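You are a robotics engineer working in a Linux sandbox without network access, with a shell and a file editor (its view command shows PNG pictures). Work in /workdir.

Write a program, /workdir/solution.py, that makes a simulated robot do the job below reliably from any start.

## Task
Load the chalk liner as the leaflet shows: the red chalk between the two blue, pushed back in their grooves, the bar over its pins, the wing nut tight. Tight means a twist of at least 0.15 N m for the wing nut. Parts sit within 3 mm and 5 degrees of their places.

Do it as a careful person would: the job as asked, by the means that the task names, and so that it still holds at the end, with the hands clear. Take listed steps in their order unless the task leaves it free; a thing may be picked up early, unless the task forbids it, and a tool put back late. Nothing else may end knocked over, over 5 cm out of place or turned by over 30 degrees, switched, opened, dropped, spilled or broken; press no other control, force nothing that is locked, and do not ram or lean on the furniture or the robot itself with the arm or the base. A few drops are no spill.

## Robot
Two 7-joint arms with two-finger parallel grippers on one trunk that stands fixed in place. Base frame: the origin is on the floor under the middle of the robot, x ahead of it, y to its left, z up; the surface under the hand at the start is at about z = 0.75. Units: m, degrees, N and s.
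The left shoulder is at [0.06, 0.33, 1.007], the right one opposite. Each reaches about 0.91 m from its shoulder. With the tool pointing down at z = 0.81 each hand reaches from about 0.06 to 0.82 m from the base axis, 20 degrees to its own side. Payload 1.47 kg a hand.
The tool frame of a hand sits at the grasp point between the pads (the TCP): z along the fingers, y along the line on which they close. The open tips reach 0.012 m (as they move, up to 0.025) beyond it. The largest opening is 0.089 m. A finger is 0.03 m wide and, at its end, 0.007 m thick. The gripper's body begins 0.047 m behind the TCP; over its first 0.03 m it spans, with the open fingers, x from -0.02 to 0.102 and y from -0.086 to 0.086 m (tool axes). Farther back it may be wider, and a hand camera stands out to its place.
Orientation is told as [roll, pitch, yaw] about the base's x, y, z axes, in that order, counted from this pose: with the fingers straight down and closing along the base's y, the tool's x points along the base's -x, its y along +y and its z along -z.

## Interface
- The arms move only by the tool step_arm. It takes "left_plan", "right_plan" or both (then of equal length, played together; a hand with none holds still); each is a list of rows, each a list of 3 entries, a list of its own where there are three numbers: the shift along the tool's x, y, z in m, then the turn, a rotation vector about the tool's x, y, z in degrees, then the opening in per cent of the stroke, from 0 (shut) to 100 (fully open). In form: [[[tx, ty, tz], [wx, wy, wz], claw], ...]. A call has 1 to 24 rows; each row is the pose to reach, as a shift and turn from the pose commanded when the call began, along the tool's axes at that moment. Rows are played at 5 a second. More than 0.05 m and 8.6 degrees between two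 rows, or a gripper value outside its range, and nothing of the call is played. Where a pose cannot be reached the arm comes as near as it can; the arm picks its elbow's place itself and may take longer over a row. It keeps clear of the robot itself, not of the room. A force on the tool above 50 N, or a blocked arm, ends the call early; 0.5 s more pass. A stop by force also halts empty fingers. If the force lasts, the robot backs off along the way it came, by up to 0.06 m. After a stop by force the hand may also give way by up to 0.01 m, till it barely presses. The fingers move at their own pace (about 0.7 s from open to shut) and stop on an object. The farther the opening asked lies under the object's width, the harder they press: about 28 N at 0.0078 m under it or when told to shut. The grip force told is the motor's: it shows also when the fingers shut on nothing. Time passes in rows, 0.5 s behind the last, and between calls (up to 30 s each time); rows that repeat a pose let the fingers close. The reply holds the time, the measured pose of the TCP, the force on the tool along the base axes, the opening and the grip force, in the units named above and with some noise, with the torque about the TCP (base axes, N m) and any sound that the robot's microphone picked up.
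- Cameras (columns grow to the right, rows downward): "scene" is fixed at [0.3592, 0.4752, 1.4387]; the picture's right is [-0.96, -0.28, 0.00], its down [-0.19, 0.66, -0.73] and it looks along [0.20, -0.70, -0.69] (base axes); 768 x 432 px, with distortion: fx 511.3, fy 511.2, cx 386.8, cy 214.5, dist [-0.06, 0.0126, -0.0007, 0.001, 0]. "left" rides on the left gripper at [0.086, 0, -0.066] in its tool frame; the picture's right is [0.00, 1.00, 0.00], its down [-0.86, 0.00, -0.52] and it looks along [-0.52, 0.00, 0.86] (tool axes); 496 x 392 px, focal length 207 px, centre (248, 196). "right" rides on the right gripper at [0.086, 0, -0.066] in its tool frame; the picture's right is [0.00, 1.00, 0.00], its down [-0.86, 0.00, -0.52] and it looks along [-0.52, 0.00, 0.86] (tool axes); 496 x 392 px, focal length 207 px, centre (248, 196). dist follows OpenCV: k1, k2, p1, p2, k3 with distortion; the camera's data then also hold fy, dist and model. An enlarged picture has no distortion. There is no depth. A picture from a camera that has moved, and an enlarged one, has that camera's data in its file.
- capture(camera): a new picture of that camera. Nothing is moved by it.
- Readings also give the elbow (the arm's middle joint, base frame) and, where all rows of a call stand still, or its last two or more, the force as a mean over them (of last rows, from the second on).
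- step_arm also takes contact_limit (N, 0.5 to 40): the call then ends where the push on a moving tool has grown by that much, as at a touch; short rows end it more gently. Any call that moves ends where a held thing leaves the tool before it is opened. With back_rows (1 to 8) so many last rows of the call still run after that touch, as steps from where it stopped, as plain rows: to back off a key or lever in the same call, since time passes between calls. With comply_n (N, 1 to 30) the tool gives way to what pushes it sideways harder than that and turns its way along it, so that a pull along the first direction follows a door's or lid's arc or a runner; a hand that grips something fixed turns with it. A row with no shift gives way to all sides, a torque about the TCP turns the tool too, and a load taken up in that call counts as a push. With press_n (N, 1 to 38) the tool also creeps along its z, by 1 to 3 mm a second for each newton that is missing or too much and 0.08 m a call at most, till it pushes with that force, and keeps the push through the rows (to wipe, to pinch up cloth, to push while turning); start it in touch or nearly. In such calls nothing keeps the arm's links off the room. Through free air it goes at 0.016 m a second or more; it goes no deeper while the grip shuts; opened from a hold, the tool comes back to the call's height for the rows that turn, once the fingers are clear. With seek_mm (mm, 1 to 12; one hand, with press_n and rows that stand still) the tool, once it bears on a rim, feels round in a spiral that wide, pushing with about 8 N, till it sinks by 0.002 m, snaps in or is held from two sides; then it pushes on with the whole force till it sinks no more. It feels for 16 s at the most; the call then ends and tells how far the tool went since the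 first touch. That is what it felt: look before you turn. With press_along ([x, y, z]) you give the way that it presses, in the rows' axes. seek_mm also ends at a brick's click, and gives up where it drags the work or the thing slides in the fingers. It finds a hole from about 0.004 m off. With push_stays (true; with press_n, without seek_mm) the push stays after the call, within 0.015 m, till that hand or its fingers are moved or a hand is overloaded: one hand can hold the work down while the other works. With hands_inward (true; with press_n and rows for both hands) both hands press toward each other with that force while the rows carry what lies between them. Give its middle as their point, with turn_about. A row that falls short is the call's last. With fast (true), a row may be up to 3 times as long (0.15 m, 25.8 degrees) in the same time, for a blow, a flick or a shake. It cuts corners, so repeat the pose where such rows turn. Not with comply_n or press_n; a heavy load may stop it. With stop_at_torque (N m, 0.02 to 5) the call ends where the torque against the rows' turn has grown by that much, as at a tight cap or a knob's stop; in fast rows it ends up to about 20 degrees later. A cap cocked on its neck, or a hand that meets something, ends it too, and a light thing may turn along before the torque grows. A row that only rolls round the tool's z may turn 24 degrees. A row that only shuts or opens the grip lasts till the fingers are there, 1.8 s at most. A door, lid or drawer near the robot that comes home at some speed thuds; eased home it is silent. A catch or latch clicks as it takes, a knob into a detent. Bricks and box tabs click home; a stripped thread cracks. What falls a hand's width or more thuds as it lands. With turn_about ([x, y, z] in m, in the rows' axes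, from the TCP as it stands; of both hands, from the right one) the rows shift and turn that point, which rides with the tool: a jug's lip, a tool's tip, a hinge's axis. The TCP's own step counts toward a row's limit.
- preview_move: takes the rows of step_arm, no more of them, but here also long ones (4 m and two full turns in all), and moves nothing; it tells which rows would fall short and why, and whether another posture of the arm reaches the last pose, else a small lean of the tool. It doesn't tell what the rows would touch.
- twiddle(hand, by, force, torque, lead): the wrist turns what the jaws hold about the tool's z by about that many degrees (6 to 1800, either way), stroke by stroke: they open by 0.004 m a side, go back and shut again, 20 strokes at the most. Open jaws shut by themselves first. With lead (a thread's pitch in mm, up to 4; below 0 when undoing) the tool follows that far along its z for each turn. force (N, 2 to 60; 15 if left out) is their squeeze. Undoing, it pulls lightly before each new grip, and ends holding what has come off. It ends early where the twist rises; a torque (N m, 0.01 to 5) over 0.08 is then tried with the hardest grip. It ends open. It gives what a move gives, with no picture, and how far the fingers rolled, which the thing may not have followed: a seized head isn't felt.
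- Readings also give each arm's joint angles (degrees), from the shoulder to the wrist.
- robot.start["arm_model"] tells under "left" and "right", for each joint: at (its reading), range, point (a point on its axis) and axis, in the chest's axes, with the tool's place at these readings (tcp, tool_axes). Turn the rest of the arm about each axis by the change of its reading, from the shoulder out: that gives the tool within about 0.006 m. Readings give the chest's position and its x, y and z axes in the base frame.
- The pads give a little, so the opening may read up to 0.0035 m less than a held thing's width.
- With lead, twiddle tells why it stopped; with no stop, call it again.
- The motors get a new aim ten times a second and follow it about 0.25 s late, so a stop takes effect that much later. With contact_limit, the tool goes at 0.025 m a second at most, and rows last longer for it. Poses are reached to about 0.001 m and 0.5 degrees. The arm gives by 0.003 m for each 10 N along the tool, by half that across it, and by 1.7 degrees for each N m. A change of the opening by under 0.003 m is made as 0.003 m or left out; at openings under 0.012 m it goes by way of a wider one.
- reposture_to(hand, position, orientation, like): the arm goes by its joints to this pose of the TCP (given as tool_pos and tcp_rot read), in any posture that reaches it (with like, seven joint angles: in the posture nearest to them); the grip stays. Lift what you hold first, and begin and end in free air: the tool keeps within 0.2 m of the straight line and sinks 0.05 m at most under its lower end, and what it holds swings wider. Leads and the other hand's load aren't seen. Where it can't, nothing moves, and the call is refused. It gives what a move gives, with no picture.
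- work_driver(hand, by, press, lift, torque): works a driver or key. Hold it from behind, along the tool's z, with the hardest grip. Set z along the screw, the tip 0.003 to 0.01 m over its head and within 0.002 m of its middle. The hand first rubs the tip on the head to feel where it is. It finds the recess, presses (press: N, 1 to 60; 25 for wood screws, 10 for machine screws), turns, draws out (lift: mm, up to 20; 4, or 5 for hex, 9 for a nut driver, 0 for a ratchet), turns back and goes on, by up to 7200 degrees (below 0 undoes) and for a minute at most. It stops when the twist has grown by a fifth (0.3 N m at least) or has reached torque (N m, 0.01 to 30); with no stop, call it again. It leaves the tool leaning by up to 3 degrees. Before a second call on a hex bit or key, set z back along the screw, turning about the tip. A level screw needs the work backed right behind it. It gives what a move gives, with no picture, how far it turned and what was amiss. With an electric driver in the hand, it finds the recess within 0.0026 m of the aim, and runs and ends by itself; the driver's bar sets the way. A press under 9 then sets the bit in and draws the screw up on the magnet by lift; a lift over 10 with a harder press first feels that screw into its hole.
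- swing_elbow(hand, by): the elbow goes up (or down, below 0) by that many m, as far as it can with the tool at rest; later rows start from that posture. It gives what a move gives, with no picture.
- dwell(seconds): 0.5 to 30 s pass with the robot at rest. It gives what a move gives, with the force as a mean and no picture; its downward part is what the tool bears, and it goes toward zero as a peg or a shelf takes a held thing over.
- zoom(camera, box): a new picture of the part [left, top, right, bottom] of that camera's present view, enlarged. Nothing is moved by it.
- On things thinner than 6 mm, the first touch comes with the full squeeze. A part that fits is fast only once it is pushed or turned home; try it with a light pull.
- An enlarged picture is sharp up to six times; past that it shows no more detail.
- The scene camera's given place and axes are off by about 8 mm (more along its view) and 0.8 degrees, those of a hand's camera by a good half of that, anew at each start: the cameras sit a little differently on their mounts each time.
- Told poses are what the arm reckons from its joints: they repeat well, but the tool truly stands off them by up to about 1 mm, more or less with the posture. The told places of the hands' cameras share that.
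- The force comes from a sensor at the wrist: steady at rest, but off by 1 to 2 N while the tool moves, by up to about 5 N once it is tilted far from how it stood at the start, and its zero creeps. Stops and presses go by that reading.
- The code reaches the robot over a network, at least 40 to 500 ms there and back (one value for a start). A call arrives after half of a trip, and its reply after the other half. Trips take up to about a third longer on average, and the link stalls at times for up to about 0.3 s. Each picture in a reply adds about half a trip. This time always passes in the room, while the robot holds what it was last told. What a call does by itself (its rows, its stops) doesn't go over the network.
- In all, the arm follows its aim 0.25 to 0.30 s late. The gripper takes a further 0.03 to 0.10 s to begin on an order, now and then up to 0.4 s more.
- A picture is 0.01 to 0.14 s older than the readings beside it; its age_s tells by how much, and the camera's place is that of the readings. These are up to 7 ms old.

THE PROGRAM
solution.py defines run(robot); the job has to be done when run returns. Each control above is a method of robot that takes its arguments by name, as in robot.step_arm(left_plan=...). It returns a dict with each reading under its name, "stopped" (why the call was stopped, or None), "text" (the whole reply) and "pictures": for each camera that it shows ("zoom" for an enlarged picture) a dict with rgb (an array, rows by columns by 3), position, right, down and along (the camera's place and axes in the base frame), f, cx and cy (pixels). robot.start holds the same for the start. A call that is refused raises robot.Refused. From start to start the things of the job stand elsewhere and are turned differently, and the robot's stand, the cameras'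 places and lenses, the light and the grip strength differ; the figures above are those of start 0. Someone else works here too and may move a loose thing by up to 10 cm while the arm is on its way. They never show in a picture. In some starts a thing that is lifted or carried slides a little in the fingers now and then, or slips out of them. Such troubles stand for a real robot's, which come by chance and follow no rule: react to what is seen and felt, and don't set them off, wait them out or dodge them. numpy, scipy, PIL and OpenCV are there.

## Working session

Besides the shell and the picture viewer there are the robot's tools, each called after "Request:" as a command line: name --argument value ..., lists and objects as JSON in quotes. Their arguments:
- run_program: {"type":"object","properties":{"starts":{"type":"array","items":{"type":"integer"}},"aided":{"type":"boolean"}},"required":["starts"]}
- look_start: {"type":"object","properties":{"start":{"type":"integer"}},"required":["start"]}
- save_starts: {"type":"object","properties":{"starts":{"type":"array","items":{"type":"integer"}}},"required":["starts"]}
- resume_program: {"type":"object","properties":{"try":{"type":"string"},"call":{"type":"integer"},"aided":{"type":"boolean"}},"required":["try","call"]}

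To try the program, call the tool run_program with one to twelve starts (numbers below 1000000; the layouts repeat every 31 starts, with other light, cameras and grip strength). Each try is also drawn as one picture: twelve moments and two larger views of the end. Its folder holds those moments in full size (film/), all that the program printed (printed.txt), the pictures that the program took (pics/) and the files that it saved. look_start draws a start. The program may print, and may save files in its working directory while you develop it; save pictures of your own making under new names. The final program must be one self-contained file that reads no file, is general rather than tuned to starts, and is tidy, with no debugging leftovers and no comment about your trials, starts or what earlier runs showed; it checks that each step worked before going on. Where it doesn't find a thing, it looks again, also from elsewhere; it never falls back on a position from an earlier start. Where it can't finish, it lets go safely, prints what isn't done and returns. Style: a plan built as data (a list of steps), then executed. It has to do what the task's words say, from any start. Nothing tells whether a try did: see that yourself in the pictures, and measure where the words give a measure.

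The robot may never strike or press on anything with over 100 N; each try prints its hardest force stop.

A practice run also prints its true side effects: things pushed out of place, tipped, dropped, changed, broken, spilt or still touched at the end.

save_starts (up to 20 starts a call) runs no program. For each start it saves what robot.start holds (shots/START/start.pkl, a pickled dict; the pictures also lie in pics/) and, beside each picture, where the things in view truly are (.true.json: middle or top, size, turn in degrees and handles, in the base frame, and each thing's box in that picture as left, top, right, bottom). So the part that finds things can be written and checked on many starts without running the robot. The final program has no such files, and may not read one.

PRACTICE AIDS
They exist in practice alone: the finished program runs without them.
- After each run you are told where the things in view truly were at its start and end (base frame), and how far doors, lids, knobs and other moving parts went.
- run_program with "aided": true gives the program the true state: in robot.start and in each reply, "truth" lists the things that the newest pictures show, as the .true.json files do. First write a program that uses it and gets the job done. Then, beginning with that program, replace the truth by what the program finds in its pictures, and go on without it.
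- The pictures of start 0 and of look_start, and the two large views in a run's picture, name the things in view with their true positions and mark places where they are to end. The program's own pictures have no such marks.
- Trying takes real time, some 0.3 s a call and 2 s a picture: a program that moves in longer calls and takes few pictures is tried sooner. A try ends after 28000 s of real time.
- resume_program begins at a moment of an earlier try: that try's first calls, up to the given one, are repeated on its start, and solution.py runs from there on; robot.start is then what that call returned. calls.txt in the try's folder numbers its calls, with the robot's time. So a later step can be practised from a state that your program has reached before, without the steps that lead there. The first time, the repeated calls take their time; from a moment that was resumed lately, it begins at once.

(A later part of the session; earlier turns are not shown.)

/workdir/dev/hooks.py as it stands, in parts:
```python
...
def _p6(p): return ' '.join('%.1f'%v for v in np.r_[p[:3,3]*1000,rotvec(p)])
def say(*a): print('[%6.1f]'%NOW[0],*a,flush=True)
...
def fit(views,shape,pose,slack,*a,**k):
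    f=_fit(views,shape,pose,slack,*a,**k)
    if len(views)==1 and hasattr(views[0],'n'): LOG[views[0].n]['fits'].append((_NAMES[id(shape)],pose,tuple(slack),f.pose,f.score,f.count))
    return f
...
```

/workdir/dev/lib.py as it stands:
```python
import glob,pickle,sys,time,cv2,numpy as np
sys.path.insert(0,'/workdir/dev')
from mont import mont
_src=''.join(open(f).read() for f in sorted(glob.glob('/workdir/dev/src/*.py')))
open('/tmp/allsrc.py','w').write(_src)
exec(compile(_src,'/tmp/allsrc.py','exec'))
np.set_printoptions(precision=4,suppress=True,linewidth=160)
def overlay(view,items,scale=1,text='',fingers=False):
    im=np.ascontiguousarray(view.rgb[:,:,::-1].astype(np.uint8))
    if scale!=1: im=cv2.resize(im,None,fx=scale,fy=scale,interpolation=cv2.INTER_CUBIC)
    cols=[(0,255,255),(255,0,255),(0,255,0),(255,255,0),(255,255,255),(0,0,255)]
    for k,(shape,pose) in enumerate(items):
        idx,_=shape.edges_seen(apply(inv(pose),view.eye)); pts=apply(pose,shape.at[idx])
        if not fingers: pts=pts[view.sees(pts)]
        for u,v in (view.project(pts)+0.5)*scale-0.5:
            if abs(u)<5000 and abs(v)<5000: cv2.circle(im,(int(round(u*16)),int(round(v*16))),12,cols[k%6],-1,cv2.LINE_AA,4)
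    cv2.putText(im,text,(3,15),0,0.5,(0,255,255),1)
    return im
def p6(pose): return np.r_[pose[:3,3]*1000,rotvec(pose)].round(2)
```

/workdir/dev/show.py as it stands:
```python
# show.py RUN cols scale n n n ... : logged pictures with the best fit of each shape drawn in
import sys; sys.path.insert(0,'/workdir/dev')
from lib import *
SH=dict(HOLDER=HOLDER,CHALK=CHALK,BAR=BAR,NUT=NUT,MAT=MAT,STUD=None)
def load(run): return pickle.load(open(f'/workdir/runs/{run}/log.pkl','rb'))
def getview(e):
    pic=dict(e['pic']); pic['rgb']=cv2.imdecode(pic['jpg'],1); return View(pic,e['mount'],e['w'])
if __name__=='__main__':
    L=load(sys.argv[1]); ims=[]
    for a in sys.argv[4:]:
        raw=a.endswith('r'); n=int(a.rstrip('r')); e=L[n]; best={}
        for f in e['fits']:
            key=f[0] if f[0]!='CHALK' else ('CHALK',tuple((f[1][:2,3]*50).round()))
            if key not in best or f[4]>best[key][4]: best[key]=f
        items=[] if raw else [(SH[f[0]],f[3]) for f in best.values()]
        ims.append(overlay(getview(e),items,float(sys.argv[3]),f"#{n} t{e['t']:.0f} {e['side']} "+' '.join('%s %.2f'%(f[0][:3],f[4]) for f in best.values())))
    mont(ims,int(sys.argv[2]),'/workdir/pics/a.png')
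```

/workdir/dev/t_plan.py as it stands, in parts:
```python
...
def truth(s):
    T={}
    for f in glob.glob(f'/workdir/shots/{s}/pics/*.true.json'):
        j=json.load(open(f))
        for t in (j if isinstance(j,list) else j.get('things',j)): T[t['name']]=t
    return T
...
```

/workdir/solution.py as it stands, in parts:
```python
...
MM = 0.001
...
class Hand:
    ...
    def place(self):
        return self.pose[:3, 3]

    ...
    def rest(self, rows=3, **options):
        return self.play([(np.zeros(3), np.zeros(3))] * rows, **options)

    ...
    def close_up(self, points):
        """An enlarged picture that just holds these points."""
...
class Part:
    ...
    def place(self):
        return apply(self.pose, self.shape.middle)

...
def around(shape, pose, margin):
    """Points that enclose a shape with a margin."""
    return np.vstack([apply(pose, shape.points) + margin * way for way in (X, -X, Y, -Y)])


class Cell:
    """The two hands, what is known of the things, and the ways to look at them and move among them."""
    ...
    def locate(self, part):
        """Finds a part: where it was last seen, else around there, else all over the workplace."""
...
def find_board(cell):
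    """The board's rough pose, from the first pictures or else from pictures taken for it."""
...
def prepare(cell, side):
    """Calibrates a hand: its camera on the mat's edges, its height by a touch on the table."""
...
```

Request:
run_program --starts '[0,27]' --aided true

```text
start 0: the program ran to its end; ended at 597 s after 433 calls; force stops 0; side effects: none; picture: runs/020_start0/film.png
truly, at the start (base frame, m): blue chalk middle [0.576, -0.285, 0.775], turned -90.0 degrees; red chalk middle [0.531, -0.285, 0.775], turned -90.0 degrees; blue chalk middle [0.621, -0.285, 0.775], turned -90.0 degrees; clamp bar middle [0.57, 0.12, 0.774], turned 180.0 degrees; wing nut middle [0.665, 0.12, 0.771], turned -90.0 degrees; liner holder middle [0.575, -0.058, 0.781], turned 180.0 degrees; liner parts board middle [0.595, -0.08, 0.764], turned -90.0 degrees
truly, at the end (base frame, m): blue chalk middle [0.407, -0.052, 0.765], turned 95.0 degrees; red chalk middle [0.442, -0.049, 0.765], turned 95.0 degrees; blue chalk middle [0.476, -0.045, 0.765], turned 96.0 degrees; clamp bar middle [0.437, -0.009, 0.774], turned -174.0 degrees; wing nut middle [0.437, 0.001, 0.787], turned 21.0 degrees; index card middle [0.66, 0.32, 0.751], turned -87.0 degrees; manila folder cover middle [0.726, -0.57, 0.759], turned to -0.0 degrees (shut 0.0, open 182.0); white-clipped folder cover middle [0.739, -0.558, 0.766], turned to -0.0 degrees (shut 0.0, open 182.0); white-clipped folder middle [0.745, -0.545, 0.763], turned -98.0 degrees; navy folder cover middle [0.727, -0.598, 0.754], turned to -0.0 degrees (shut 0.0, open 182.0); navy folder middle [0.732, -0.585, 0.752], turned -97.0 degrees; rubber stamp middle [0.76, 0.33, 0.789], turned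 -85.0 degrees
truly, parts that move: manila folder cover turns from 0 (shut) to 182 (open) degrees: -0 at the start, -0 to -0 on the way, -0 at the end; white-clipped folder cover turns from 0 (shut) to 182 (open) degrees: -0 at the start, -0 to -0 on the way, -0 at the end; navy folder cover turns from 0 (shut) to 182 (open) degrees: -0 at the start, -0 to -0 on the way, -0 at the end; stationery drawer slides from 0 (shut) to 270 (open) mm: 0 at the start, 0 to 0 on the way, 0 at the end
2.7
[ 558.0]   on_holder wing nut [ 0.54  2.27 -0.89] 31.5
[ 558.0]   on_stud #104 True score 0.63 n 145 0.8 0.3 1.1 -0.3 0.2 -153.3 h 0.33 holder 436.3 13.0 750.0 -0.0 -0.2 -2.7
[ 564.0] STOP right stopped in row 2 (right hand): the torque grew by the amount asked; the commanded pose is now the measured one at [436.3   0.1 811.2] F [-3.7 -2.2  1.4] M [-0.01  0.01 -0.2 ]
[ 564.0]   spin 170 {'press_n': 28, 'stop_at_torque': 0.3} wrist -20 -> -17 moved [-0.9 -0.8  0.1] z 811.2 F [-3.7 -2.2  1.4] M [-0.01  0.01 -0.2 ] w 3.1
[ 564.0]     ease z 811.2 F [-3.7 -2.2  1.4] M [-0.01  0.01 -0.2 ]
done: the wing nut tight
[ 565.7] == check_all ()
[ 565.7]   on_holder blue chalk [ 0.01 -0.52  0.19] 1.3
[ 574.4]   reposture right [-62.9, -12.2, 36.3, 120.7, 7.9, 69.3, -120.5] -> [-111.8, 48.9, 112.4, 117.5, -44.4, 87.2, -77.0]
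[ 578.5]   see holder #105 score 0.65 n 352 moved [-1.5 -0.4 -0.1] at 434.8 12.6 749.8 0.1 -0.1 5.8
[ 578.5]   see blue chalk #105 True score 0.91 n 68 moved [-0.1  0.5 -0.1] at 406.2 -52.7 764.8 0.0 -0.0 94.5
[ 578.5]   on_holder blue chalk [-0.01 -0.03  0.13] 1.3
[ 578.5]   on_holder red chalk [-0.17 -0.7   0.13] 0.8
[ 587.7]   see holder #106 score 0.77 n 338 moved [-0.7  0.7  0.2] at 434.1 13.3 750.0 -0.1 -0.3 6.0
[ 587.7]   see red chalk #106 True score 0.94 n 76 moved [-0.   0.1 -0.2] at 440.3 -49.0 765.0 -0.0 0.0 95.0
[ 587.7]   on_holder red chalk [-0.2  -0.59 -0.11] 0.9
[ 587.7]   on_holder blue chalk [-0.09 -0.41  0.12] 0.5
[ 589.3]   see holder #107 score 0.80 n 355 moved [ 0.5 -0.7 -0.1] at 434.6 12.5 750.0 -0.1 -0.2 5.9
[ 589.3]   see blue chalk #107 True score 0.88 n 76 moved [ 0.1 -0.3 -0.3] at 475.7 -46.3 765.0 -0.0 0.0 95.7
[ 589.3]   on_holder blue chalk [-0.06 -0.76 -0.19] 0.2
[ 589.3]   on_holder bar [-0.22  0.56 -0.04] 0.1
[ 590.5]   see holder #108 score 0.79 n 371 moved [ 0.1 -0.1 -0.1] at 434.7 12.4 749.9 0.0 -0.2 5.8
[ 590.5]   see bar #108 True score 0.85 n 179 moved [-0.  -0.4 -0.1] at 436.6 -9.8 773.7 0.1 -0.2 5.7
[ 590.5]   on_holder bar [-0.28  0.18 -0.15] 0.2
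[ 590.5]   on_holder wing nut [ 0.67 -0.16 -2.18] 23.1
[ 591.7]   see holder #109 score 0.76 n 457 moved [-0.3  0.8  0. ] at 434.4 13.3 749.9 0.1 -0.1 5.9
[ 591.7]   on_holder wing nut [ 0.67 -0.16 -2.18] 23.1
[ 591.7]   on_stud #110 True score 0.64 n 212 0.5 -0.7 0.1 1.5 1.0 -165.2 h 0.70 holder 434.4 13.3 749.9 0.1 -0.1 5.9
[ 591.7]   on_holder wing nut [ 0.  -0.   0.7] 14.8
done: every part seen in its place
[ 591.7] == hands_clear ()
done: the hands clear

start 27: the program ran to its end; ended at 1920 s after 899 calls; force stops 0; side effects: none; picture: runs/020_start27/film.png
truly, at the start (base frame, m): blue chalk middle [0.576, -0.235, 0.775], turned -90.0 degrees; red chalk middle [0.531, -0.235, 0.775], turned -90.0 degrees; blue chalk middle [0.621, -0.235, 0.775], turned -90.0 degrees; clamp bar middle [0.57, 0.17, 0.774], turned 180.0 degrees; wing nut middle [0.658, 0.177, 0.768], turned -70.0 degrees; liner holder middle [0.575, -0.008, 0.781], turned 180.0 degrees; liner parts board middle [0.595, -0.03, 0.764], turned -90.0 degrees
truly, at the end (base frame, m): blue chalk middle [0.538, -0.086, 0.778], turned 91.0 degrees; red chalk middle [0.573, -0.086, 0.778], turned 91.0 degrees; blue chalk middle [0.607, -0.086, 0.778], turned 90.0 degrees; clamp bar middle [0.572, -0.046, 0.787], turned -179.0 degrees; wing nut middle [0.634, 0.196, 0.768], turned -117.0 degrees; manila folder cover middle [0.726, -0.52, 0.759], turned to -0.0 degrees (shut 0.0, open 182.0); white-clipped folder cover middle [0.739, -0.508, 0.766], turned to -0.0 degrees (shut 0.0, open 182.0); navy folder cover middle [0.727, -0.548, 0.754], turned to -0.0 degrees (shut 0.0, open 182.0); navy folder middle [0.732, -0.535, 0.752], turned -97.0 degrees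; white-clipped folder middle [0.745, -0.495, 0.763], turned -98.0 degrees
truly, parts that move: manila folder cover turns from 0 (shut) to 182 (open) degrees: -0 at the start, -0 to -0 on the way, -0 at the end; white-clipped folder cover turns from 0 (shut) to 182 (open) degrees: -0 at the start, -0 to -0 on the way, -0 at the end; navy folder cover turns from 0 (shut) to 182 (open) degrees: -0 at the start, -0 to -0 on the way, -0 at the end; stationery drawer slides from 0 (shut) to 270 (open) mm: 0 at the start, 0 to 0 on the way, 0 at the end
1 -0.   0. ] at 573.3 -23.4 763.0 0.1 -0.3 0.6
[1784.8]   see red chalk #215 True score 0.84 n 83 moved [-0.   0.1  0.1] at 573.9 -85.6 778.0 0.0 0.0 -89.0
[1784.8]   on_holder red chalk [ 0.07 -0.2   0.07] 0.5
[1784.8]   on_holder blue chalk [-0.12 -0.62 -0.17] 0.2
[1786.3]   see holder #216 score 0.77 n 391 moved [0.2 0.  0. ] at 573.5 -23.3 763.1 0.0 -0.2 0.6
[1786.3]   see blue chalk #216 True score 0.83 n 72 moved [-0.   0.   0.1] at 608.9 -85.6 778.1 0.0 0.0 -89.2
[1786.3]   on_holder blue chalk [-0.12 -0.61 -0.1 ] 0.2
done: the chalks still right back
[1786.3] == start_nut ()
[1788.9]   confirm wing nut #217 True best 0.79 645.4 192.4 772.0 70.3 -114.6 -65.9
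[1788.9] drag wing nut
[1806.4] STOP left stopped in row 13 (left hand): the force on the tool changed by as much as was asked; the commanded pose now l at [639.6 195.3 801. ] F [-0.1  0.   1.6] M [-0.03 -0.05  0.  ]
[1812.3]   confirm wing nut #218 True best 0.78 644.1 193.0 771.9 70.9 -114.1 -65.7
[1812.3] drag wing nut
[1829.4] STOP left stopped in row 13 (left hand): the force on the tool changed by as much as was asked; the commanded pose now l at [637.6 196.1 801.3] F [-0.4  0.1  1.4] M [-0.03 -0.08 -0.01]
[1836.7]   confirm wing nut #219 True best 0.77 644.1 193.0 772.0 70.9 -114.1 -65.7
[1836.7] drag wing nut
[1854.4] STOP left stopped in row 13 (left hand): the force on the tool changed by as much as was asked; the commanded pose now l at [638.2 196.1 801.2] F [-0.1  0.   1.2] M [-0.02 -0.05  0.  ]
[1861.7]   confirm wing nut #220 True best 0.78 643.6 193.2 772.0 70.6 -114.3 -65.8
[1861.7] drag wing nut
[1879.3] STOP left stopped in row 13 (left hand): the force on the tool changed by as much as was asked; the commanded pose now l at [637.2 196.3 801.2] F [-0.5  0.   1.7] M [-0.01 -0.12 -0.01]
[1886.6]   confirm wing nut #221 True best 0.77 643.5 193.0 771.9 70.8 -114.2 -65.8
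[1886.6] drag wing nut
[1905.5] STOP left stopped in row 13 (left hand): the force on the tool changed by as much as was asked; the commanded pose now l at [636.8 196.3 801.2] F [-0.2  0.2  1.3] M [-0.01 -0.11 -0.01]
  setback: the wing nut could not be taken so as to fit
[1910.2] == make_safe ()
[1911.8] == hands_clear ()
[1919.6]   reposture left [-30.9, -9.9, 6.5, 121.0, 1.7, 68.8, -114.9] -> [-111.9, 48.5, 112.3, 117.2, -43.9, 87.2, -77.4]
NOT DONE: the wing nut on its thread; the wing nut run down; the chalks right back before they are clamped; the wing nut tight; every part seen in its place; the hands clear
```

```bash
cd /workdir; grep -n "start_nut" runs/020_start0/printed.txt | head; awk '/== start_nut/{f=1} f' runs/020_start0/printed.txt | grep -v "on_holder" | cut -c1-230 | head -120
```

```text
109:[ 223.0] == start_nut ()
201:[ 341.1] == start_nut ()
[ 223.0] == start_nut ()
[ 225.4]   confirm wing nut #43 True best 0.60 663.0 121.1 762.1 -0.0 -0.1 89.8
[ 225.4] pick wing nut left cost 0.00 tool [663.  121.  796.7] z [ 0.  0. -1.] x [-0. -1.  0.] held -0.0 -0.0 34.7 0.0 179.9 0.0
[ 238.4]   see wing nut #44 True score 0.63 n 178 moved [ 2.  -0.8  0.1] at 665.0 120.3 762.2 -0.0 0.0 90.2
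[ 241.2]   see wing nut #45 True score 0.64 n 187 moved [ 0.3  0.3 -0.1] at 665.3 120.5 762.1 0.1 0.2 90.4
[ 243.9]   held #46 0.4 0.0 34.3 -0.5 179.9 -1.1 score ['0.62'] w 2.9
[ 249.9]   see holder #47 score 0.72 n 314 moved [ 0.5  0.2 -0.1] at 575.4 -75.0 763.0 -0.2 -0.1 0.3
[ 249.9]   held #47 0.4 0.0 34.4 -0.6 179.9 -0.8 score ['0.72', '0.43'] w 2.9
[ 251.3]   see holder #48 score 0.75 n 277 moved [0.6 0.4 0.3] at 576.0 -74.6 763.3 -0.4 -0.2 0.4
[ 251.3]   held #48 0.4 0.1 33.9 -0.9 179.9 -0.6 score ['0.75', '0.41'] w 2.9
[ 254.5]     play [0. 0. 0.] z 837.5 F [-0.27  0.   -0.29]
[ 256.4] STOP left stopped in row 6 (left hand): the force on the tool changed by as much as was asked; the commanded pose now li at [575.7 -88.1 832.2] F [-0.1 -0.7  0.2] M [ 0.11 -0.08  0.  ]
[ 256.4]   lower ended 4.9 above
[ 258.0]   spin 50 {'press_n': 4, 'stop_at_torque': 0.12} wrist -120 -> -73 moved [ 0.1  0.3 -0.1] z 832.1 F [-0.8 -0.1  3.7] M [0.01 0.08 0.02] w 2.9
[ 259.3]     play [-0.   -0.   -0.96] z 832.1 F [-0.3 -0.8  2.4]
[ 259.3]     ease z 832.1 F [-0.3 -0.8  2.4] M [-0.03  0.04  0.02]
[ 261.2]     play [-0.  -0.  -1.5] z 832.0 F [-0.09 -0.06  0.79]
  setback: the holder is no longer where it was
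[ 262.0] == make_safe ()
[ 270.5] STOP left stopped in row 2 (left hand): the force on the tool changed by as much as was asked; the commanded pose now li at [414.4 -15.2 817.6] F [-0.4  0.   0.2] M [ 0.04 -0.06  0.  ]
[ 273.0] == ready_holder ()
[ 274.6]   confirm holder #50 False best 0.17 576.0 -74.6 763.3 -0.4 -0.2 0.4
[ 280.2]   confirm holder #52 True best 0.68 414.8 -2.5 749.9 -0.2 0.1 -0.7
[ 282.6]   confirm wing nut #54 True best 0.64 415.2 -14.7 786.0 -0.0 -0.0 -164.0
[ 283.8]   see holder #55 score 0.77 n 349 moved [-0.   0.2  0.1] at 414.8 -2.3 750.0 -0.1 0.0 -0.7
[ 283.8]   on_stud #56 True score 0.63 n 215 0.3 0.2 8.1 0.5 0.9 -163.3 h 7.47 holder 414.8 -2.3 750.0 -0.1 0.0 -0.7
[ 285.2]   see holder #57 score 0.76 n 348 moved [-0.   0.2 -0. ] at 414.8 -2.1 750.0 0.0 -0.0 -0.8
[ 285.2]   on_stud #58 True score 0.64 n 215 0.5 0.2 8.3 -0.2 0.5 -163.4 h 7.37 holder 414.8 -2.1 750.0 0.0 -0.0 -0.8
[ 286.7]   see holder #59 score 0.79 n 325 moved [-0.1 -0.1  0.1] at 414.7 -2.2 750.1 -0.2 0.0 -0.7
[ 286.7]   see bar #59 True score 0.84 n 175 moved [-0.1 -0.7 -0.1] at 414.1 -25.1 774.1 0.0 -0.1 -0.8
done: the holder found and clear
[ 286.7] == seat_chalk (2,)
[ 287.9]   see holder #60 score 0.78 n 323 moved [-0.1 -0.1 -0. ] at 414.6 -2.3 750.0 -0.1 0.1 -0.7
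[ 287.9]   see blue chalk #60 True score 0.83 n 82 moved [-0.3 -6.3  0.1] at 448.5 -71.4 765.1 -0.1 -0.1 -91.6
[ 287.9] push_back blue chalk 0.006684438832218656
[ 297.0]   reposture left [-21.5, -9.5, -1.8, 120.4, -0.5, 69.2, -113.3] -> [-112.2, 48.6, 112.4, 117.6, -44.0, 86.8, -77.2]
[ 309.7]   see holder #61 score 0.65 n 314 moved [-1.1  0.6 -0.1] at 413.5 -1.8 750.0 0.0 -0.2 -0.6
[ 309.7]   see blue chalk #61 True score 0.96 n 64 moved [-0.4 -0.3 -0.1] at 447.4 -64.5 765.0 0.0 -0.0 89.5
done: a blue chalk back in the far groove
[ 309.7] == seat_chalk (1,)
[ 311.3]   see holder #62 score 0.78 n 305 moved [ 0.  -0.6 -0.2] at 413.5 -2.3 749.8 0.1 -0.1 -0.6
[ 311.3]   see red chalk #62 True score 0.96 n 78 moved [-1.  -5.7  0.4] at 412.3 -70.3 764.8 -0.0 -0.0 -91.3
[ 311.3] push_back red chalk 0.0059674855893183665
[ 322.3]   see holder #63 score 0.66 n 353 moved [-0.2  0.7  0.2] at 413.3 -1.6 750.0 -0.0 -0.2 -0.6
[ 322.3]   see red chalk #63 True score 0.93 n 74 moved [-0.2 -0.3 -0. ] at 412.4 -63.9 765.0 0.0 -0.0 88.6
done: the red chalk back in the middle groove
[ 322.3] == seat_chalk (0,)
[ 323.9]   see holder #64 score 0.79 n 301 moved [ 0.1 -0.4 -0.2] at 413.4 -2.1 749.8 0.2 -0.1 -0.6
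[ 323.9]   see blue chalk #64 True score 0.89 n 78 moved [-0.6 -7.6  0.3] at 377.3 -71.8 764.8 -0.0 -0.0 -91.9
[ 323.9] push_back blue chalk 0.008148625503613768
[ 336.0]   see holder #65 score 0.59 n 348 moved [-0.   1.5  0.2] at 413.4 -0.6 750.0 0.0 -0.3 -0.8
[ 336.0]   see blue chalk #65 True score 0.95 n 65 moved [ 0.2 -1.2  0.2] at 377.6 -63.3 765.0 -0.0 0.0 89.1
done: a blue chalk back in the near groove
[ 336.0] == seat_bar ()
[ 337.6]   see holder #66 score 0.80 n 306 moved [-0.  -0.8 -0.1] at 413.4 -1.3 749.9 0.0 -0.2 -0.8
[ 337.6]   see bar #66 True score 0.87 n 175 moved [ 0.2  1.  -0. ] at 412.8 -23.3 773.8 0.0 -0.1 -0.8
done: the bar over its pins
[ 337.6] == check_chalks ()
[ 338.8]   see holder #67 score 0.78 n 312 moved [ 0.1 -0.3 -0. ] at 413.5 -1.7 749.8 0.1 -0.2 -0.9
[ 338.8]   see blue chalk #67 True score 0.94 n 65 moved [ 0.  1. -0.] at 377.7 -63.3 764.8 0.0 -0.0 88.9
[ 339.9]   see holder #68 score 0.79 n 311 moved [ 0.1 -0.  -0.1] at 413.6 -1.7 749.8 0.2 -0.2 -0.9
[ 339.9]   see red chalk #68 True score 0.93 n 75 moved [-0.1 -0.1  0.2] at 412.2 -64.1 764.8 -0.0 0.0 88.5
[ 341.1]   see holder #69 score 0.79 n 310 moved [-0.   0.1 -0. ] at 413.5 -1.6 749.8 0.2 -0.2 -0.9
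[ 341.1]   see blue chalk #69 True score 0.95 n 64 moved [-0.1 -0.   0.2] at 447.1 -64.5 764.8 0.0 -0.0 89.1
done: the chalks still right back
[ 341.1] == start_nut ()
[ 342.5]   see holder #70 score 0.78 n 347 moved [-0.2  0.1 -0. ] at 413.4 -1.5 749.8 0.2 -0.1 -0.9
[ 342.5]   on_stud #71 True score 0.67 n 211 0.2 0.1 6.3 1.2 0.6 -163.1 h 5.97 holder 413.4 -1.5 749.8 0.2 -0.1 -0.9
done: the wing nut on its thread
[ 342.5] == run_nut_down ()
[ 347.2]   see holder #72 score 0.76 n 334 moved [ 1.  -0.4  0.3] at 414.4 -1.9 750.1 -0.0 -0.1 -1.0
[ 347.2]   on_stud #73 True score 0.64 n 206 -0.6 -0.1 6.9 -0.8 0.1 -163.6 h 6.27 holder 414.4 -1.9 750.1 -0.0 -0.1 -1.0
[ 350.4]   see holder #74 score 0.77 n 330 moved [-0.1 -0.1 -0. ] at 414.3 -2.0 750.1 -0.0 -0.1 -1.0
[ 350.4]   on_stud #75 True score 0.61 n 187 -0.9 -0.2 7.4 -0.2 0.1 -163.5 h 6.51 holder 414.3 -2.0 750.1 -0.0 -0.1 -1.0
[ 358.5]   spin 180 {'press_n': 12, 'stop_at_torque': 0.12} wrist -112 -> 46 moved [ 0.5  0.9 -0.8] z 818.7 F [-2.6 -2.3 10.4] M [-0.01  0.06  0.03] w 2.9
[ 359.8]     ease z 818.7 F [-1.3 -0.5  5.5] M [0.04 0.   0.03]
[ 367.4]   see holder #76 score 0.75 n 314 moved [0.8 1.  0. ] at 415.0 -1.0 750.1 -0.2 -0.2 -1.3
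[ 367.4]   on_stud #77 True score 0.62 n 145 -0.8 -0.2 6.8 0.6 0.1 17.0 h 6.08 holder 415.0 -1.0 750.1 -0.2 -0.2 -1.3
[ 375.1]   spin 180 {'press_n': 12, 'stop_at_torque': 0.12} wrist -114 -> 44 moved [ 0.3  1.7 -0.7] z 817.3 F [-3.3 -1.7 10.9] M [-0.02  0.03  0.03] w 2.9
[ 376.3]     ease z 817.3 F [-1.1  0.7  5. ] M [0.01 0.03 0.03]
[ 383.9]   see holder #78 score 0.73 n 304 moved [ 1.4  1.7 -0. ] at 416.4 0.7 750.1 -0.1 -0.1 -1.7
[ 383.9]   on_stud #79 True score 0.62 n 145 -0.8 -0.2 6.2 -0.2 0.4 -162.6 h 5.47 holder 416.4 0.7 750.1 -0.1 -0.1 -1.7
[ 391.1]   spin 180 {'press_n': 12, 'stop_at_torque': 0.12} wrist -116 -> 42 moved [ 0.1  0.1 -0.6] z 817.7 F [-3.6 -2.9 12.4] M [-0.02  0.08  0.03] w 2.9
[ 392.3]     ease z 817.7 F [-0.4  0.7  3. ] M [ 0.04 -0.02  0.03]
[ 399.6]   see holder #80 score 0.73 n 306 moved [0.9 0.  0.1] at 417.3 0.7 750.2 -0.2 -0.1 -1.6
[ 399.6]   on_stud #81 True score 0.62 n 145 -0.9 -0.3 5.8 0.4 0.2 17.2 h 4.95 holder 417.3 0.7 750.2 -0.2 -0.1 -1.6
[ 407.6]   spin 180 {'press_n': 12, 'stop_at_torque': 0.12} wrist -118 -> 41 moved [ 0.7  0.9 -0.7] z 817.3 F [-2.3 -3.1 10.6] M [0.01 0.07 0.03] w 2.9
[ 408.9]     ease z 817.3 F [-0.8 -0.9  5.4] M [0.01 0.02 0.03]
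[ 416.5]   see holder #82 score 0.77 n 301 moved [ 1.   0.4 -0.2] at 418.3 1.1 750.0 0.0 -0.0 -2.1
[ 416.5]   on_stud #83 True score 0.62 n 145 -0.8 -0.3 5.2 -0.0 0.3 -162.1 h 4.38 holder 418.3 1.1 750.0 0.0 -0.0 -2.1
[ 423.2]   spin 180 {'press_n': 12, 'stop_at_torque': 0.12} wrist -120 -> 39 moved [-0.2  1.4 -0.6] z 816.6 F [-3.3 -1.2 11.3] M [-0.01  0.15  0.03] w 2.9
[ 424.4]     ease z 816.6 F [-1.   0.9  4.7] M [0.07 0.08 0.02]
[ 432.1]   see holder #84 score 0.74 n 304 moved [2.1 1.4 0.1] at 420.4 2.5 750.1 -0.1 -0.0 -3.1
[ 432.1]   on_stud #85 True score 0.60 n 145 -0.8 -0.4 4.7 0.3 0.1 19.0 h 3.91 holder 420.4 2.5 750.1 -0.1 -0.0 -3.1
[ 439.6]   spin 180 {'press_n': 12, 'stop_at_torque': 0.12} wrist -122 -> 38 moved [-0.2  1.3 -0.6] z 816.1 F [-3.8 -1.2 11.1] M [-0.03  0.14  0.03] w 2.9
[ 440.9]     ease z 816.1 F [-1.5  0.9  4.3] M [0.04 0.07 0.02]
[ 448.5]   see holder #86 score 0.75 n 300 moved [2.5 1.2 0. ] at 422.9 3.8 750.1 -0.1 -0.0 -3.6
[ 448.5]   on_stud #87 True score 0.60 n 187 -1.0 -0.3 4.4 -0.1 0.1 -160.9 h 3.47 holder 422.9 3.8 750.1 -0.1 -0.0 -3.6
[ 455.4]   spin 180 {'press_n': 12, 'stop_at_torque': 0.12} wrist -124 -> 37 moved [ 0.   1.5 -0.5] z 816.3 F [-2.7 -0.4  8.7] M [0.01 0.12 0.03] w 2.9
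[ 456.6]     ease z 816.3 F [-1.2  0.9  4.4] M [0.05 0.07 0.02]
[ 464.2]   see holder #88 score 0.74 n 301 moved [2.1 1.9 0. ] at 425.0 5.7 750.1 -0.1 -0.0 -4.4
[ 464.2]   on_stud #89 True score 0.60 n 145 -1.0 -0.4 3.8 0.5 0.2 19.8 h 2.85 holder 425.0 5.7 750.1 -0.1 -0.0 -4.4
[ 472.3]   spin 180 {'press_n': 12, 'stop_at_torque': 0.12} wrist -126 -> 35 moved [-0.3  2.2 -1.1] z 814.2 F [-4.8 -2.1 11.9] M [0.   0.09 0.03] w 2.9
[ 473.6]     ease z 814.2 F [-2.2  0.3  5.5] M [0.04 0.06 0.02]
done: the wing nut run down
[ 475.3] == check_chalks ()
[ 477.8]   see holder #90 score 0.72 n 350 moved [ 1.6  2.2 -0.4] at 426.6 7.9 749.8 0.1 -0.1 -5.7
[ 477.8]   see blue chalk #90 True score 0.92 n 66 moved [-0.2 -0.3  0. ] at 385.5 -50.8 764.8 -0.0 0.0 83.0
[ 487.0]   reposture right [-1.6, -10.0, -20.2, 120.2, -3.9, 69.5, -110.5] -> [-112.0, 49.0, 112.3, 117.3, -44.0, 87.2, -77.4]
[ 490.1]   see holder #91 score 0.80 n 302 moved [ 0.2 -0.3  0. ] at 426.8 7.6 749.8 0.1 -0.1 -5.7
[ 490.1]   see red chalk #91 True score 0.88 n 75 moved [ 0.1 -0.3 -0. ] at 420.4 -54.8 764.8 -0.0 0.0 83.5
[ 491.7]   see holder #92 score 0.79 n 302 moved [-0.2  0.3 -0. ] at 426.6 7.9 749.8 0.2 -0.2 -5.7
[ 491.7]   see blue chalk #92 True score 0.85 n 76 moved [ 0.3 -0.1  0. ] at 455.1 -57.8 764.8 0.0 -0.0 83.8
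done: the chalks right back before they are clamped
[ 491.7] == tighten ()
[ 496.1]   see holder #93 score 0.78 n 365 moved [-0.1 -0.4 -0. ] at 426.6 7.5 749.7 0.3 0.1 -5.6
[ 496.1]   on_stud #94 True score 0.64 n 206 -0.4 0.5 2.9 -0.7 -0.1 -159.2 h 2.71 holder 426.6 7.5 749.7 0.3 0.1 -5.6
[ 499.2]   see holder #95 score 0.78 n 340 moved [0.2 0.2 0.1] at 426.8 7.7 749.8 0.2 0.1 -5.7
[ 499.2]   on_stud #96 True score 0.60 n 145 -1.0 -0.2 3.1 -0.2 -0.0 -159.0 h 2.20 holder 426.8 7.7 749.8 0.2 0.1 -5.7
[ 506.8]   spin 180 {'press_n': 28, 'stop_at_torque': 0.3} wrist -168 -> -9 moved [-1.9 -0.5 -0.3] z 812.4 F [-11.2  -5.4  27.2] M [-0.07  0.13  0.  ] w 2.9
```

```bash
cd /workdir; awk '/== start_nut/{f=1} f' runs/020_start27/printed.txt | grep -v "on_holder" | cut -c1-230 | head -70
```

```text
[ 277.9] == start_nut ()
[ 280.7]   confirm wing nut #50 True best 0.64 665.9 179.4 768.6 87.5 -44.5 -66.2
[ 280.7] pick wing nut left cost 1.71 tool [646.2 172.3 788.3] z [ 0.  0. -1.] x [-0.94 -0.34  0.  ] held -21.0 -0.0 19.7 -80.4 60.1 -81.3
[ 294.4]   see wing nut #51 True score 0.68 n 199 moved [ 0.4 -0.8 -0.1] at 666.4 178.7 768.5 87.7 -43.6 -65.7
[ 297.7]   see wing nut #52 True score 0.69 n 198 moved [-0.2  0.2 -0.1] at 666.2 178.9 768.4 87.9 -42.9 -65.1
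[ 299.5] STOP left stopped in row 1 (left hand): the held thing left the tool; the commanded pose is now the measured one at [647.2 170.9 786.8] F [-0.01  0.15  2.71] M [-0.05  0.05  0.  ]
  setback: the fingers did not shut on the wing nut
[ 300.6] == make_safe ()
[ 302.2] == ready_holder ()
[ 306.3]   confirm holder #53 True best 0.69 575.9 -23.8 763.0 0.1 -0.1 0.0
[ 307.8]   see holder #54 score 0.74 n 459 moved [-0.2 -0.2  0.1] at 575.6 -24.1 763.1 -0.0 -0.2 0.0
[ 307.8]   see bar #54 True score 0.78 n 245 moved [ 0.   0.2 -0. ] at 575.4 -46.2 787.1 -0.1 -0.1 0.4
done: the holder found and clear
[ 307.8] == seat_chalk (2,)
[ 310.0]   see holder #55 score 0.75 n 461 moved [-0.2  0.1 -0. ] at 575.5 -23.9 763.1 0.0 -0.3 0.0
[ 310.0]   see blue chalk #55 True score 0.88 n 69 moved [ 0.1 -0.3 -0. ] at 610.3 -86.4 778.1 0.0 0.0 -89.7
done: a blue chalk back in the far groove
[ 310.0] == seat_chalk (1,)
[ 311.4]   see holder #56 score 0.75 n 463 moved [-0.1  0.1  0.1] at 575.4 -23.8 763.1 -0.0 -0.3 -0.0
[ 311.4]   see red chalk #56 True score 0.81 n 81 moved [ 0.  -0.3  0. ] at 575.6 -85.8 778.1 0.0 0.0 -89.8
done: the red chalk back in the middle groove
[ 311.4] == seat_chalk (0,)
[ 312.8]   see holder #57 score 0.75 n 459 moved [-0.1 -0.2  0. ] at 575.3 -24.0 763.1 -0.0 -0.3 0.0
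[ 312.8]   see blue chalk #57 True score 0.86 n 80 moved [0.1 0.1 0.1] at 540.5 -86.3 778.1 0.0 0.0 -88.8
done: a blue chalk back in the near groove
[ 312.8] == seat_bar ()
[ 314.2]   see holder #58 score 0.74 n 466 moved [ 0.3  0.3 -0.1] at 575.6 -23.7 763.1 -0.0 -0.2 0.0
[ 314.2]   see bar #58 True score 0.78 n 244 moved [ 0. -0. -0.] at 575.3 -45.8 787.0 -0.1 -0.1 0.4
done: the bar over its pins
[ 314.2] == check_chalks ()
[ 315.7]   see holder #59 score 0.75 n 434 moved [-0.4 -0.7  0.1] at 575.1 -24.4 763.2 -0.0 -0.3 -0.1
[ 315.7]   see blue chalk #59 True score 0.85 n 81 moved [ 0. -0. -0.] at 540.2 -86.7 778.2 0.0 0.0 -88.9
[ 317.0]   see holder #60 score 0.74 n 454 moved [ 0.3  0.8 -0. ] at 575.5 -23.6 763.2 0.0 -0.2 0.0
[ 317.0]   see red chalk #60 True score 0.80 n 81 moved [0. 0. 0.] at 575.6 -85.7 778.1 0.0 0.0 -89.8
[ 318.4]   see holder #61 score 0.75 n 464 moved [ 0.2 -0.   0. ] at 575.7 -23.6 763.2 -0.0 -0.3 0.0
[ 318.4]   see blue chalk #61 True score 0.88 n 69 moved [ 0. -0. -0.] at 610.5 -86.2 778.2 0.0 0.0 -89.6
done: the chalks still right back
[ 318.4] == start_nut ()
[ 324.9]   confirm wing nut #63 True best 0.67 672.8 189.9 768.6 72.0 -80.2 -96.3
[ 324.9] drag wing nut
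[ 341.9] STOP left stopped in row 13 (left hand): the force on the tool changed by as much as was asked; the commanded pose now l at [665.  193.7 798.1] F [-0.3  0.4  0.7] M [-0.04 -0.01 -0.01]
[ 348.2]   confirm wing nut #64 True best 0.75 668.2 189.2 772.0 73.2 -111.6 -64.1
[ 348.2] drag wing nut
[ 364.8] STOP left stopped in row 13 (left hand): the force on the tool changed by as much as was asked; the commanded pose now l at [661.2 192.3 801.2] F [0.  0.1 0.3] M [-0.02 -0.01 -0.02]
[ 371.7]   confirm wing nut #65 True best 0.76 667.5 189.3 772.0 72.4 -112.3 -64.6
[ 371.7] drag wing nut
[ 388.4] STOP left stopped in row 13 (left hand): the force on the tool changed by as much as was asked; the commanded pose now l at [661.2 191.8 801.1] F [0.1 0.1 1.3] M [-0.07 -0.03 -0.01]
[ 395.2]   confirm wing nut #66 True best 0.76 667.6 189.4 772.0 72.5 -112.3 -64.5
[ 395.2] drag wing nut
[ 412.0] STOP left stopped in row 13 (left hand): the force on the tool changed by as much as was asked; the commanded pose now l at [661.3 191.6 801. ] F [-0.2  0.2  0.9] M [-0.05 -0.06 -0.01]
[ 418.5]   confirm wing nut #67 True best 0.76 667.4 189.2 772.0 72.4 -112.5 -64.8
[ 418.5] drag wing nut
[ 435.3] STOP left stopped in row 13 (left hand): the force on the tool changed by as much as was asked; the commanded pose now l at [661.5 191.9 801.1] F [-0.3  0.   1.5] M [-0.02 -0.08 -0.02]
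  setback: the wing nut could not be taken so as to fit
[ 439.2] == make_safe ()
[ 440.8] == ready_holder ()
[ 443.4]   confirm holder #68 True best 0.76 576.2 -23.6 763.1 -0.0 -0.1 0.1
[ 445.1]   see holder #69 score 0.75 n 363 moved [-0.2  0.5 -0.2] at 575.9 -23.1 762.9 0.2 -0.2 -0.0
[ 445.1]   see bar #69 True score 0.88 n 244 moved [-0.  -0.1  0.2] at 575.6 -45.4 786.9 -0.0 0.0 0.4
done: the holder found and clear
[ 445.1] == seat_chalk (2,)
[ 447.3]   see holder #70 score 0.76 n 393 moved [ 0.  -0.3  0.1] at 575.9 -23.4 763.1 0.0 -0.2 0.0
[ 447.3]   see blue chalk #70 True score 0.84 n 71 moved [ 0.  -0.1  0. ] at 610.8 -86.0 778.1 0.0 0.0 -89.8
done: a blue chalk back in the far groove
[ 447.3] == seat_chalk (1,)
[ 448.9]   see holder #71 score 0.77 n 372 moved [-0.3 -0.  -0.1] at 575.7 -23.4 763.0 0.2 -0.3 0.0
[ 448.9]   see red chalk #71 True score 0.83 n 83 moved [-0.2 -0.1  0.2] at 575.7 -85.6 778.0 0.0 0.0 -89.5
done: the red chalk back in the middle groove
[ 448.9] == seat_chalk (0,)
[ 450.3]   see holder #72 score 0.76 n 392 moved [0.1 0.2 0. ] at 575.8 -23.2 763.0 0.2 -0.3 -0.0
```

```bash
cd /workdir; python3 dev/show.py 020_start27 3 1 51r 52r 52 63r 64r 64; cp pics/a.png pics/b27.png; python3 dev/show.py 020_start0 3 1 47r 48r 49r 49 55r 56r; cp pics/a.png pics/b0.png; grep -n "" runs/020_start0/calls.txt | sed -n '195,225p' | cut -c1-200
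```

```text
195:195 273.0 s step_arm
196:196 274.6 s step_arm
197:197 274.7 s zoom
198:198 276.9 s step_arm
199:199 277.0 s capture
200:200 280.2 s step_arm
201:201 280.3 s zoom
202:202 281.3 s step_arm
203:203 281.4 s zoom
204:204 282.6 s step_arm
205:205 282.8 s zoom
206:206 283.8 s step_arm
207:207 283.9 s zoom
208:208 284.1 s zoom
209:209 285.2 s step_arm
210:210 285.3 s zoom
211:211 285.5 s zoom
212:212 286.7 s step_arm
213:213 286.9 s zoom
214:214 287.9 s step_arm
215:215 288.0 s zoom
216:216 289.2 s step_arm
217:217 290.3 s step_arm
218:218 294.0 s step_arm
219:219 297.0 s reposture_to
220:220 299.9 s step_arm
221:221 300.8 s step_arm
222:222 303.4 s step_arm
223:223 305.5 s step_arm
224:224 306.3 s step_arm
225:225 307.2 s step_arm
```

View /workdir/pics/b27.png

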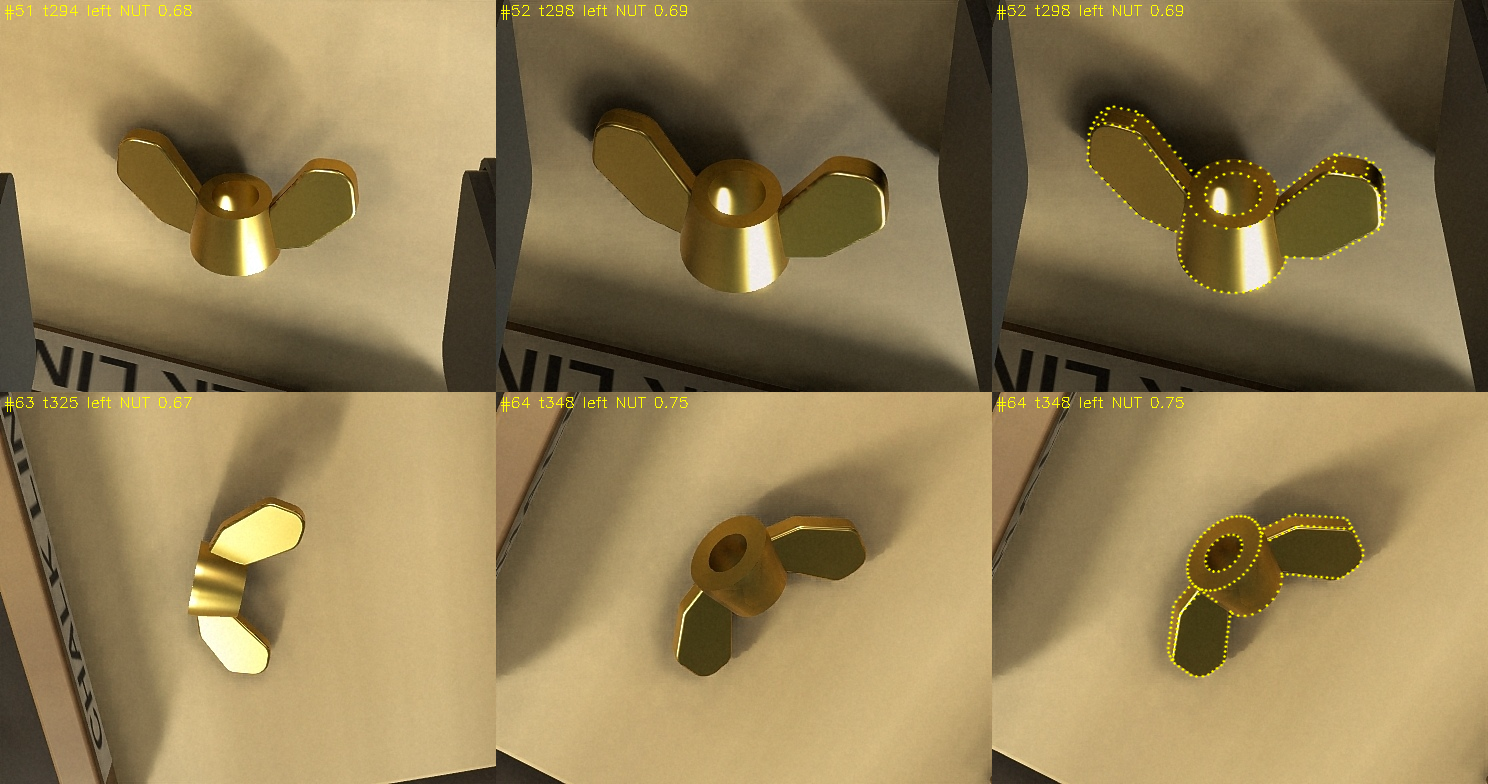

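View /workdir/pics/b0.png

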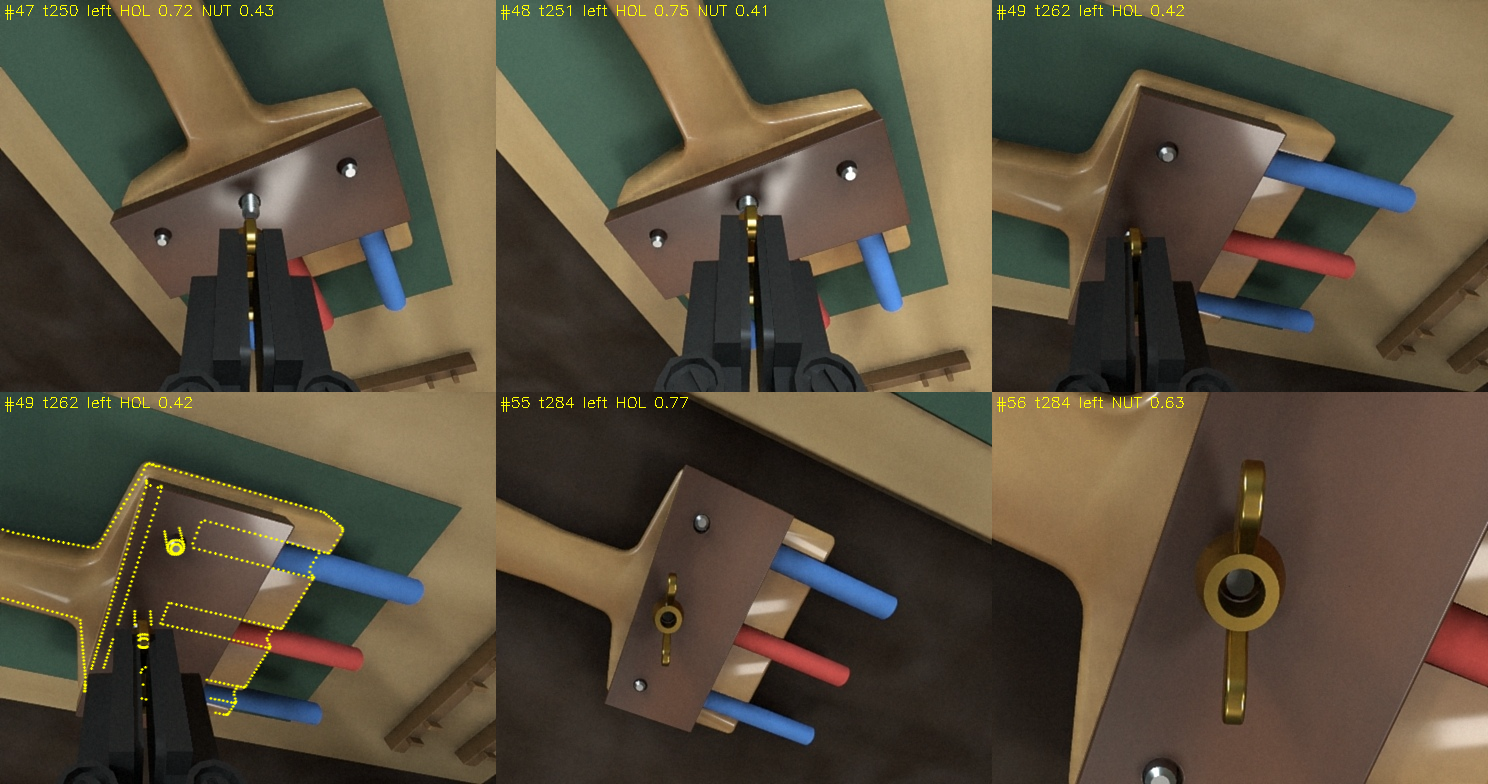

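```bash
cd /workdir; python3 - <<'E'
import sys; sys.path.insert(0,'dev')
from t_plan import truth, np
for s in [1,4,6,9,14,16,17,18,22,27,28]:
    T=truth(s); n=T['wing nut']; b=np.array(T['clamp bar']['centre'][:2])+(0.005,-0.195)
    print(s,'mat',b.round(3),'nut rel',((np.array(n['centre'][:2])-b)*1000).round(0),{k:v for k,v in n.items() if k not in('name','box')})
E
grep -n "29[0-9]\.[0-9] s" runs/020_start27/calls.txt; ls runs/020_start27/pics | head -5; ls dev
```

```text
1 mat [ 0.625 -0.025] nut rel [ 76. 196.] {'centre': [0.701, 0.171, 0.768], 'size': [0.035, 0.012, 0.018], 'yaw': 28.0, 'tilt': 90, 'foot_top_z': [0.762, 0.774]}
4 mat [0.575 0.075] nut rel [106. 188.] {'centre': [0.681, 0.263, 0.768], 'size': [0.035, 0.012, 0.018], 'yaw': -81.0, 'tilt': 90, 'foot_top_z': [0.762, 0.774]}
6 mat [ 0.575 -0.025] nut rel [106. 197.] {'centre': [0.681, 0.172, 0.768], 'size': [0.035, 0.012, 0.018], 'yaw': -56.0, 'tilt': 90, 'foot_top_z': [0.762, 0.774]}
9 mat [ 0.575 -0.075] nut rel [108. 212.] {'centre': [0.683, 0.137, 0.768], 'size': [0.035, 0.012, 0.018], 'yaw': -136.0, 'tilt': 90, 'foot_top_z': [0.762, 0.774]}
14 mat [ 0.725 -0.125] nut rel [100. 183.] {'centre': [0.825, 0.058, 0.768], 'size': [0.035, 0.012, 0.018], 'yaw': 71.0, 'tilt': 90, 'foot_top_z': [0.762, 0.774]}
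16 mat [0.625 0.025] nut rel [107. 190.] {'centre': [0.732, 0.215, 0.768], 'size': [0.035, 0.012, 0.018], 'yaw': -109.0, 'tilt': 90, 'foot_top_z': [0.762, 0.774]}
17 mat [ 0.625 -0.025] nut rel [ 90. 210.] {'centre': [0.715, 0.185, 0.768], 'size': [0.035, 0.012, 0.018], 'yaw': 97.0, 'tilt': 90, 'foot_top_z': [0.762, 0.774]}
18 mat [ 0.625 -0.075] nut rel [ 75. 214.] {'centre': [0.7, 0.139, 0.768], 'size': [0.035, 0.012, 0.018], 'yaw': -72.0, 'tilt': 90, 'foot_top_z': [0.762, 0.774]}
22 mat [0.625 0.075] nut rel [ 93. 177.] {'centre': [0.718, 0.252, 0.768], 'size': [0.035, 0.012, 0.018], 'yaw': -170.0, 'tilt': 90, 'foot_top_z': [0.762, 0.774]}
27 mat [ 0.575 -0.025] nut rel [ 83. 202.] {'centre': [0.658, 0.177, 0.768], 'size': [0.035, 0.012, 0.018], 'yaw': -70.0, 'tilt': 90, 'foot_top_z': [0.762, 0.774]}
28 mat [ 0.675 -0.125] nut rel [ 84. 205.] {'centre': [0.759, 0.08, 0.768], 'size': [0.035, 0.012, 0.018], 'yaw': -36.0, 'tilt': 90, 'foot_top_z': [0.762, 0.774]}
184:184 290.4 s step_arm
185:185 293.4 s step_arm
186:186 294.4 s step_arm
187:187 294.6 s zoom
188:188 295.7 s step_arm
189:189 297.7 s step_arm
190:190 297.9 s zoom
191:191 299.5 s step_arm
631:631 1296.1 s step_arm
632:632 1297.1 s step_arm
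000_left.json
000_left.png
000_right.json
000_right.png
000_scene.json
base.py
build.sh
collect.py
ed.py
hooks.py
lib.py
m_l.npy
m_r.npy
mont.py
mot0.py
orth.py
show.py
src
t_cal.py
t_find.py
t_hold.py
t_ik.py
t_nut.py
t_nut2.py
t_ov.py
t_ov2.py
t_plan.py
tri.py
tri2.py
vis0.py
```

```bash
cd /workdir; cat > dev/x_base.py <<'E'

def _run(robot):
    cell=Cell(robot); find_board(cell); prepare(cell,'right'); prepare(cell,'left'); cell.locate(cell.holder); cell.locate(cell.nut)
    h=cell.left; h.rest(1)
    pickle.dump(dict(board=cell.board,mounts=[h.mount for h in cell.hands],parts=[p.pose for p in cell.parts],start=robot.start,parked=[h.side for h in cell.parked]),open('state.pkl','wb'))
E
cat > dev/x_head.py <<'E'

def restore(robot,run):
    s=pickle.load(open(f'/workdir/runs/{run}/state.pkl','rb')); now=dict(robot.start)
    class R:
        start={**s['start'],**{k:v for k,v in now.items() if k!='pictures'}}
        def __getattr__(self,n): return getattr(robot,n)
    cell=Cell(R()); cell.board=s['board']
    for h,m in zip(cell.hands,s['mounts']): h.mount=m
    for p,q in zip(cell.parts,s['parts']): p.pose=q
    cell.parked={h for h in cell.hands if h.side in s['parked']}
    return cell
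def snap(cell,hand,part,tag='',m=12*MM):
    v=hand.close_up(around(part.shape,part.pose,m))
    f=fit([v],part.shape,part.pose,(4,4,4,15,15,15),(),part.colour)
    say('snap #%d'%v.n,tag,'%.2f'%f.score,_p6(f.pose),'up',f.pose[2,:3].round(2),'w %.1f'%(hand.opening*1000),'sq',hand.squeeze,'F',hand.force,'z %.1f'%(hand.place[2]*1000)); return f
E
cat > dev/xb.sh <<'E'
#!/bin/bash
cd /workdir; cat dev/src/*.py dev/hooks.py dev/x_head.py $1 > solution.py; python3 -c "import solution"
E
chmod +x dev/xb.sh; dev/xb.sh dev/x_base.py
```

```text
(no output)
```

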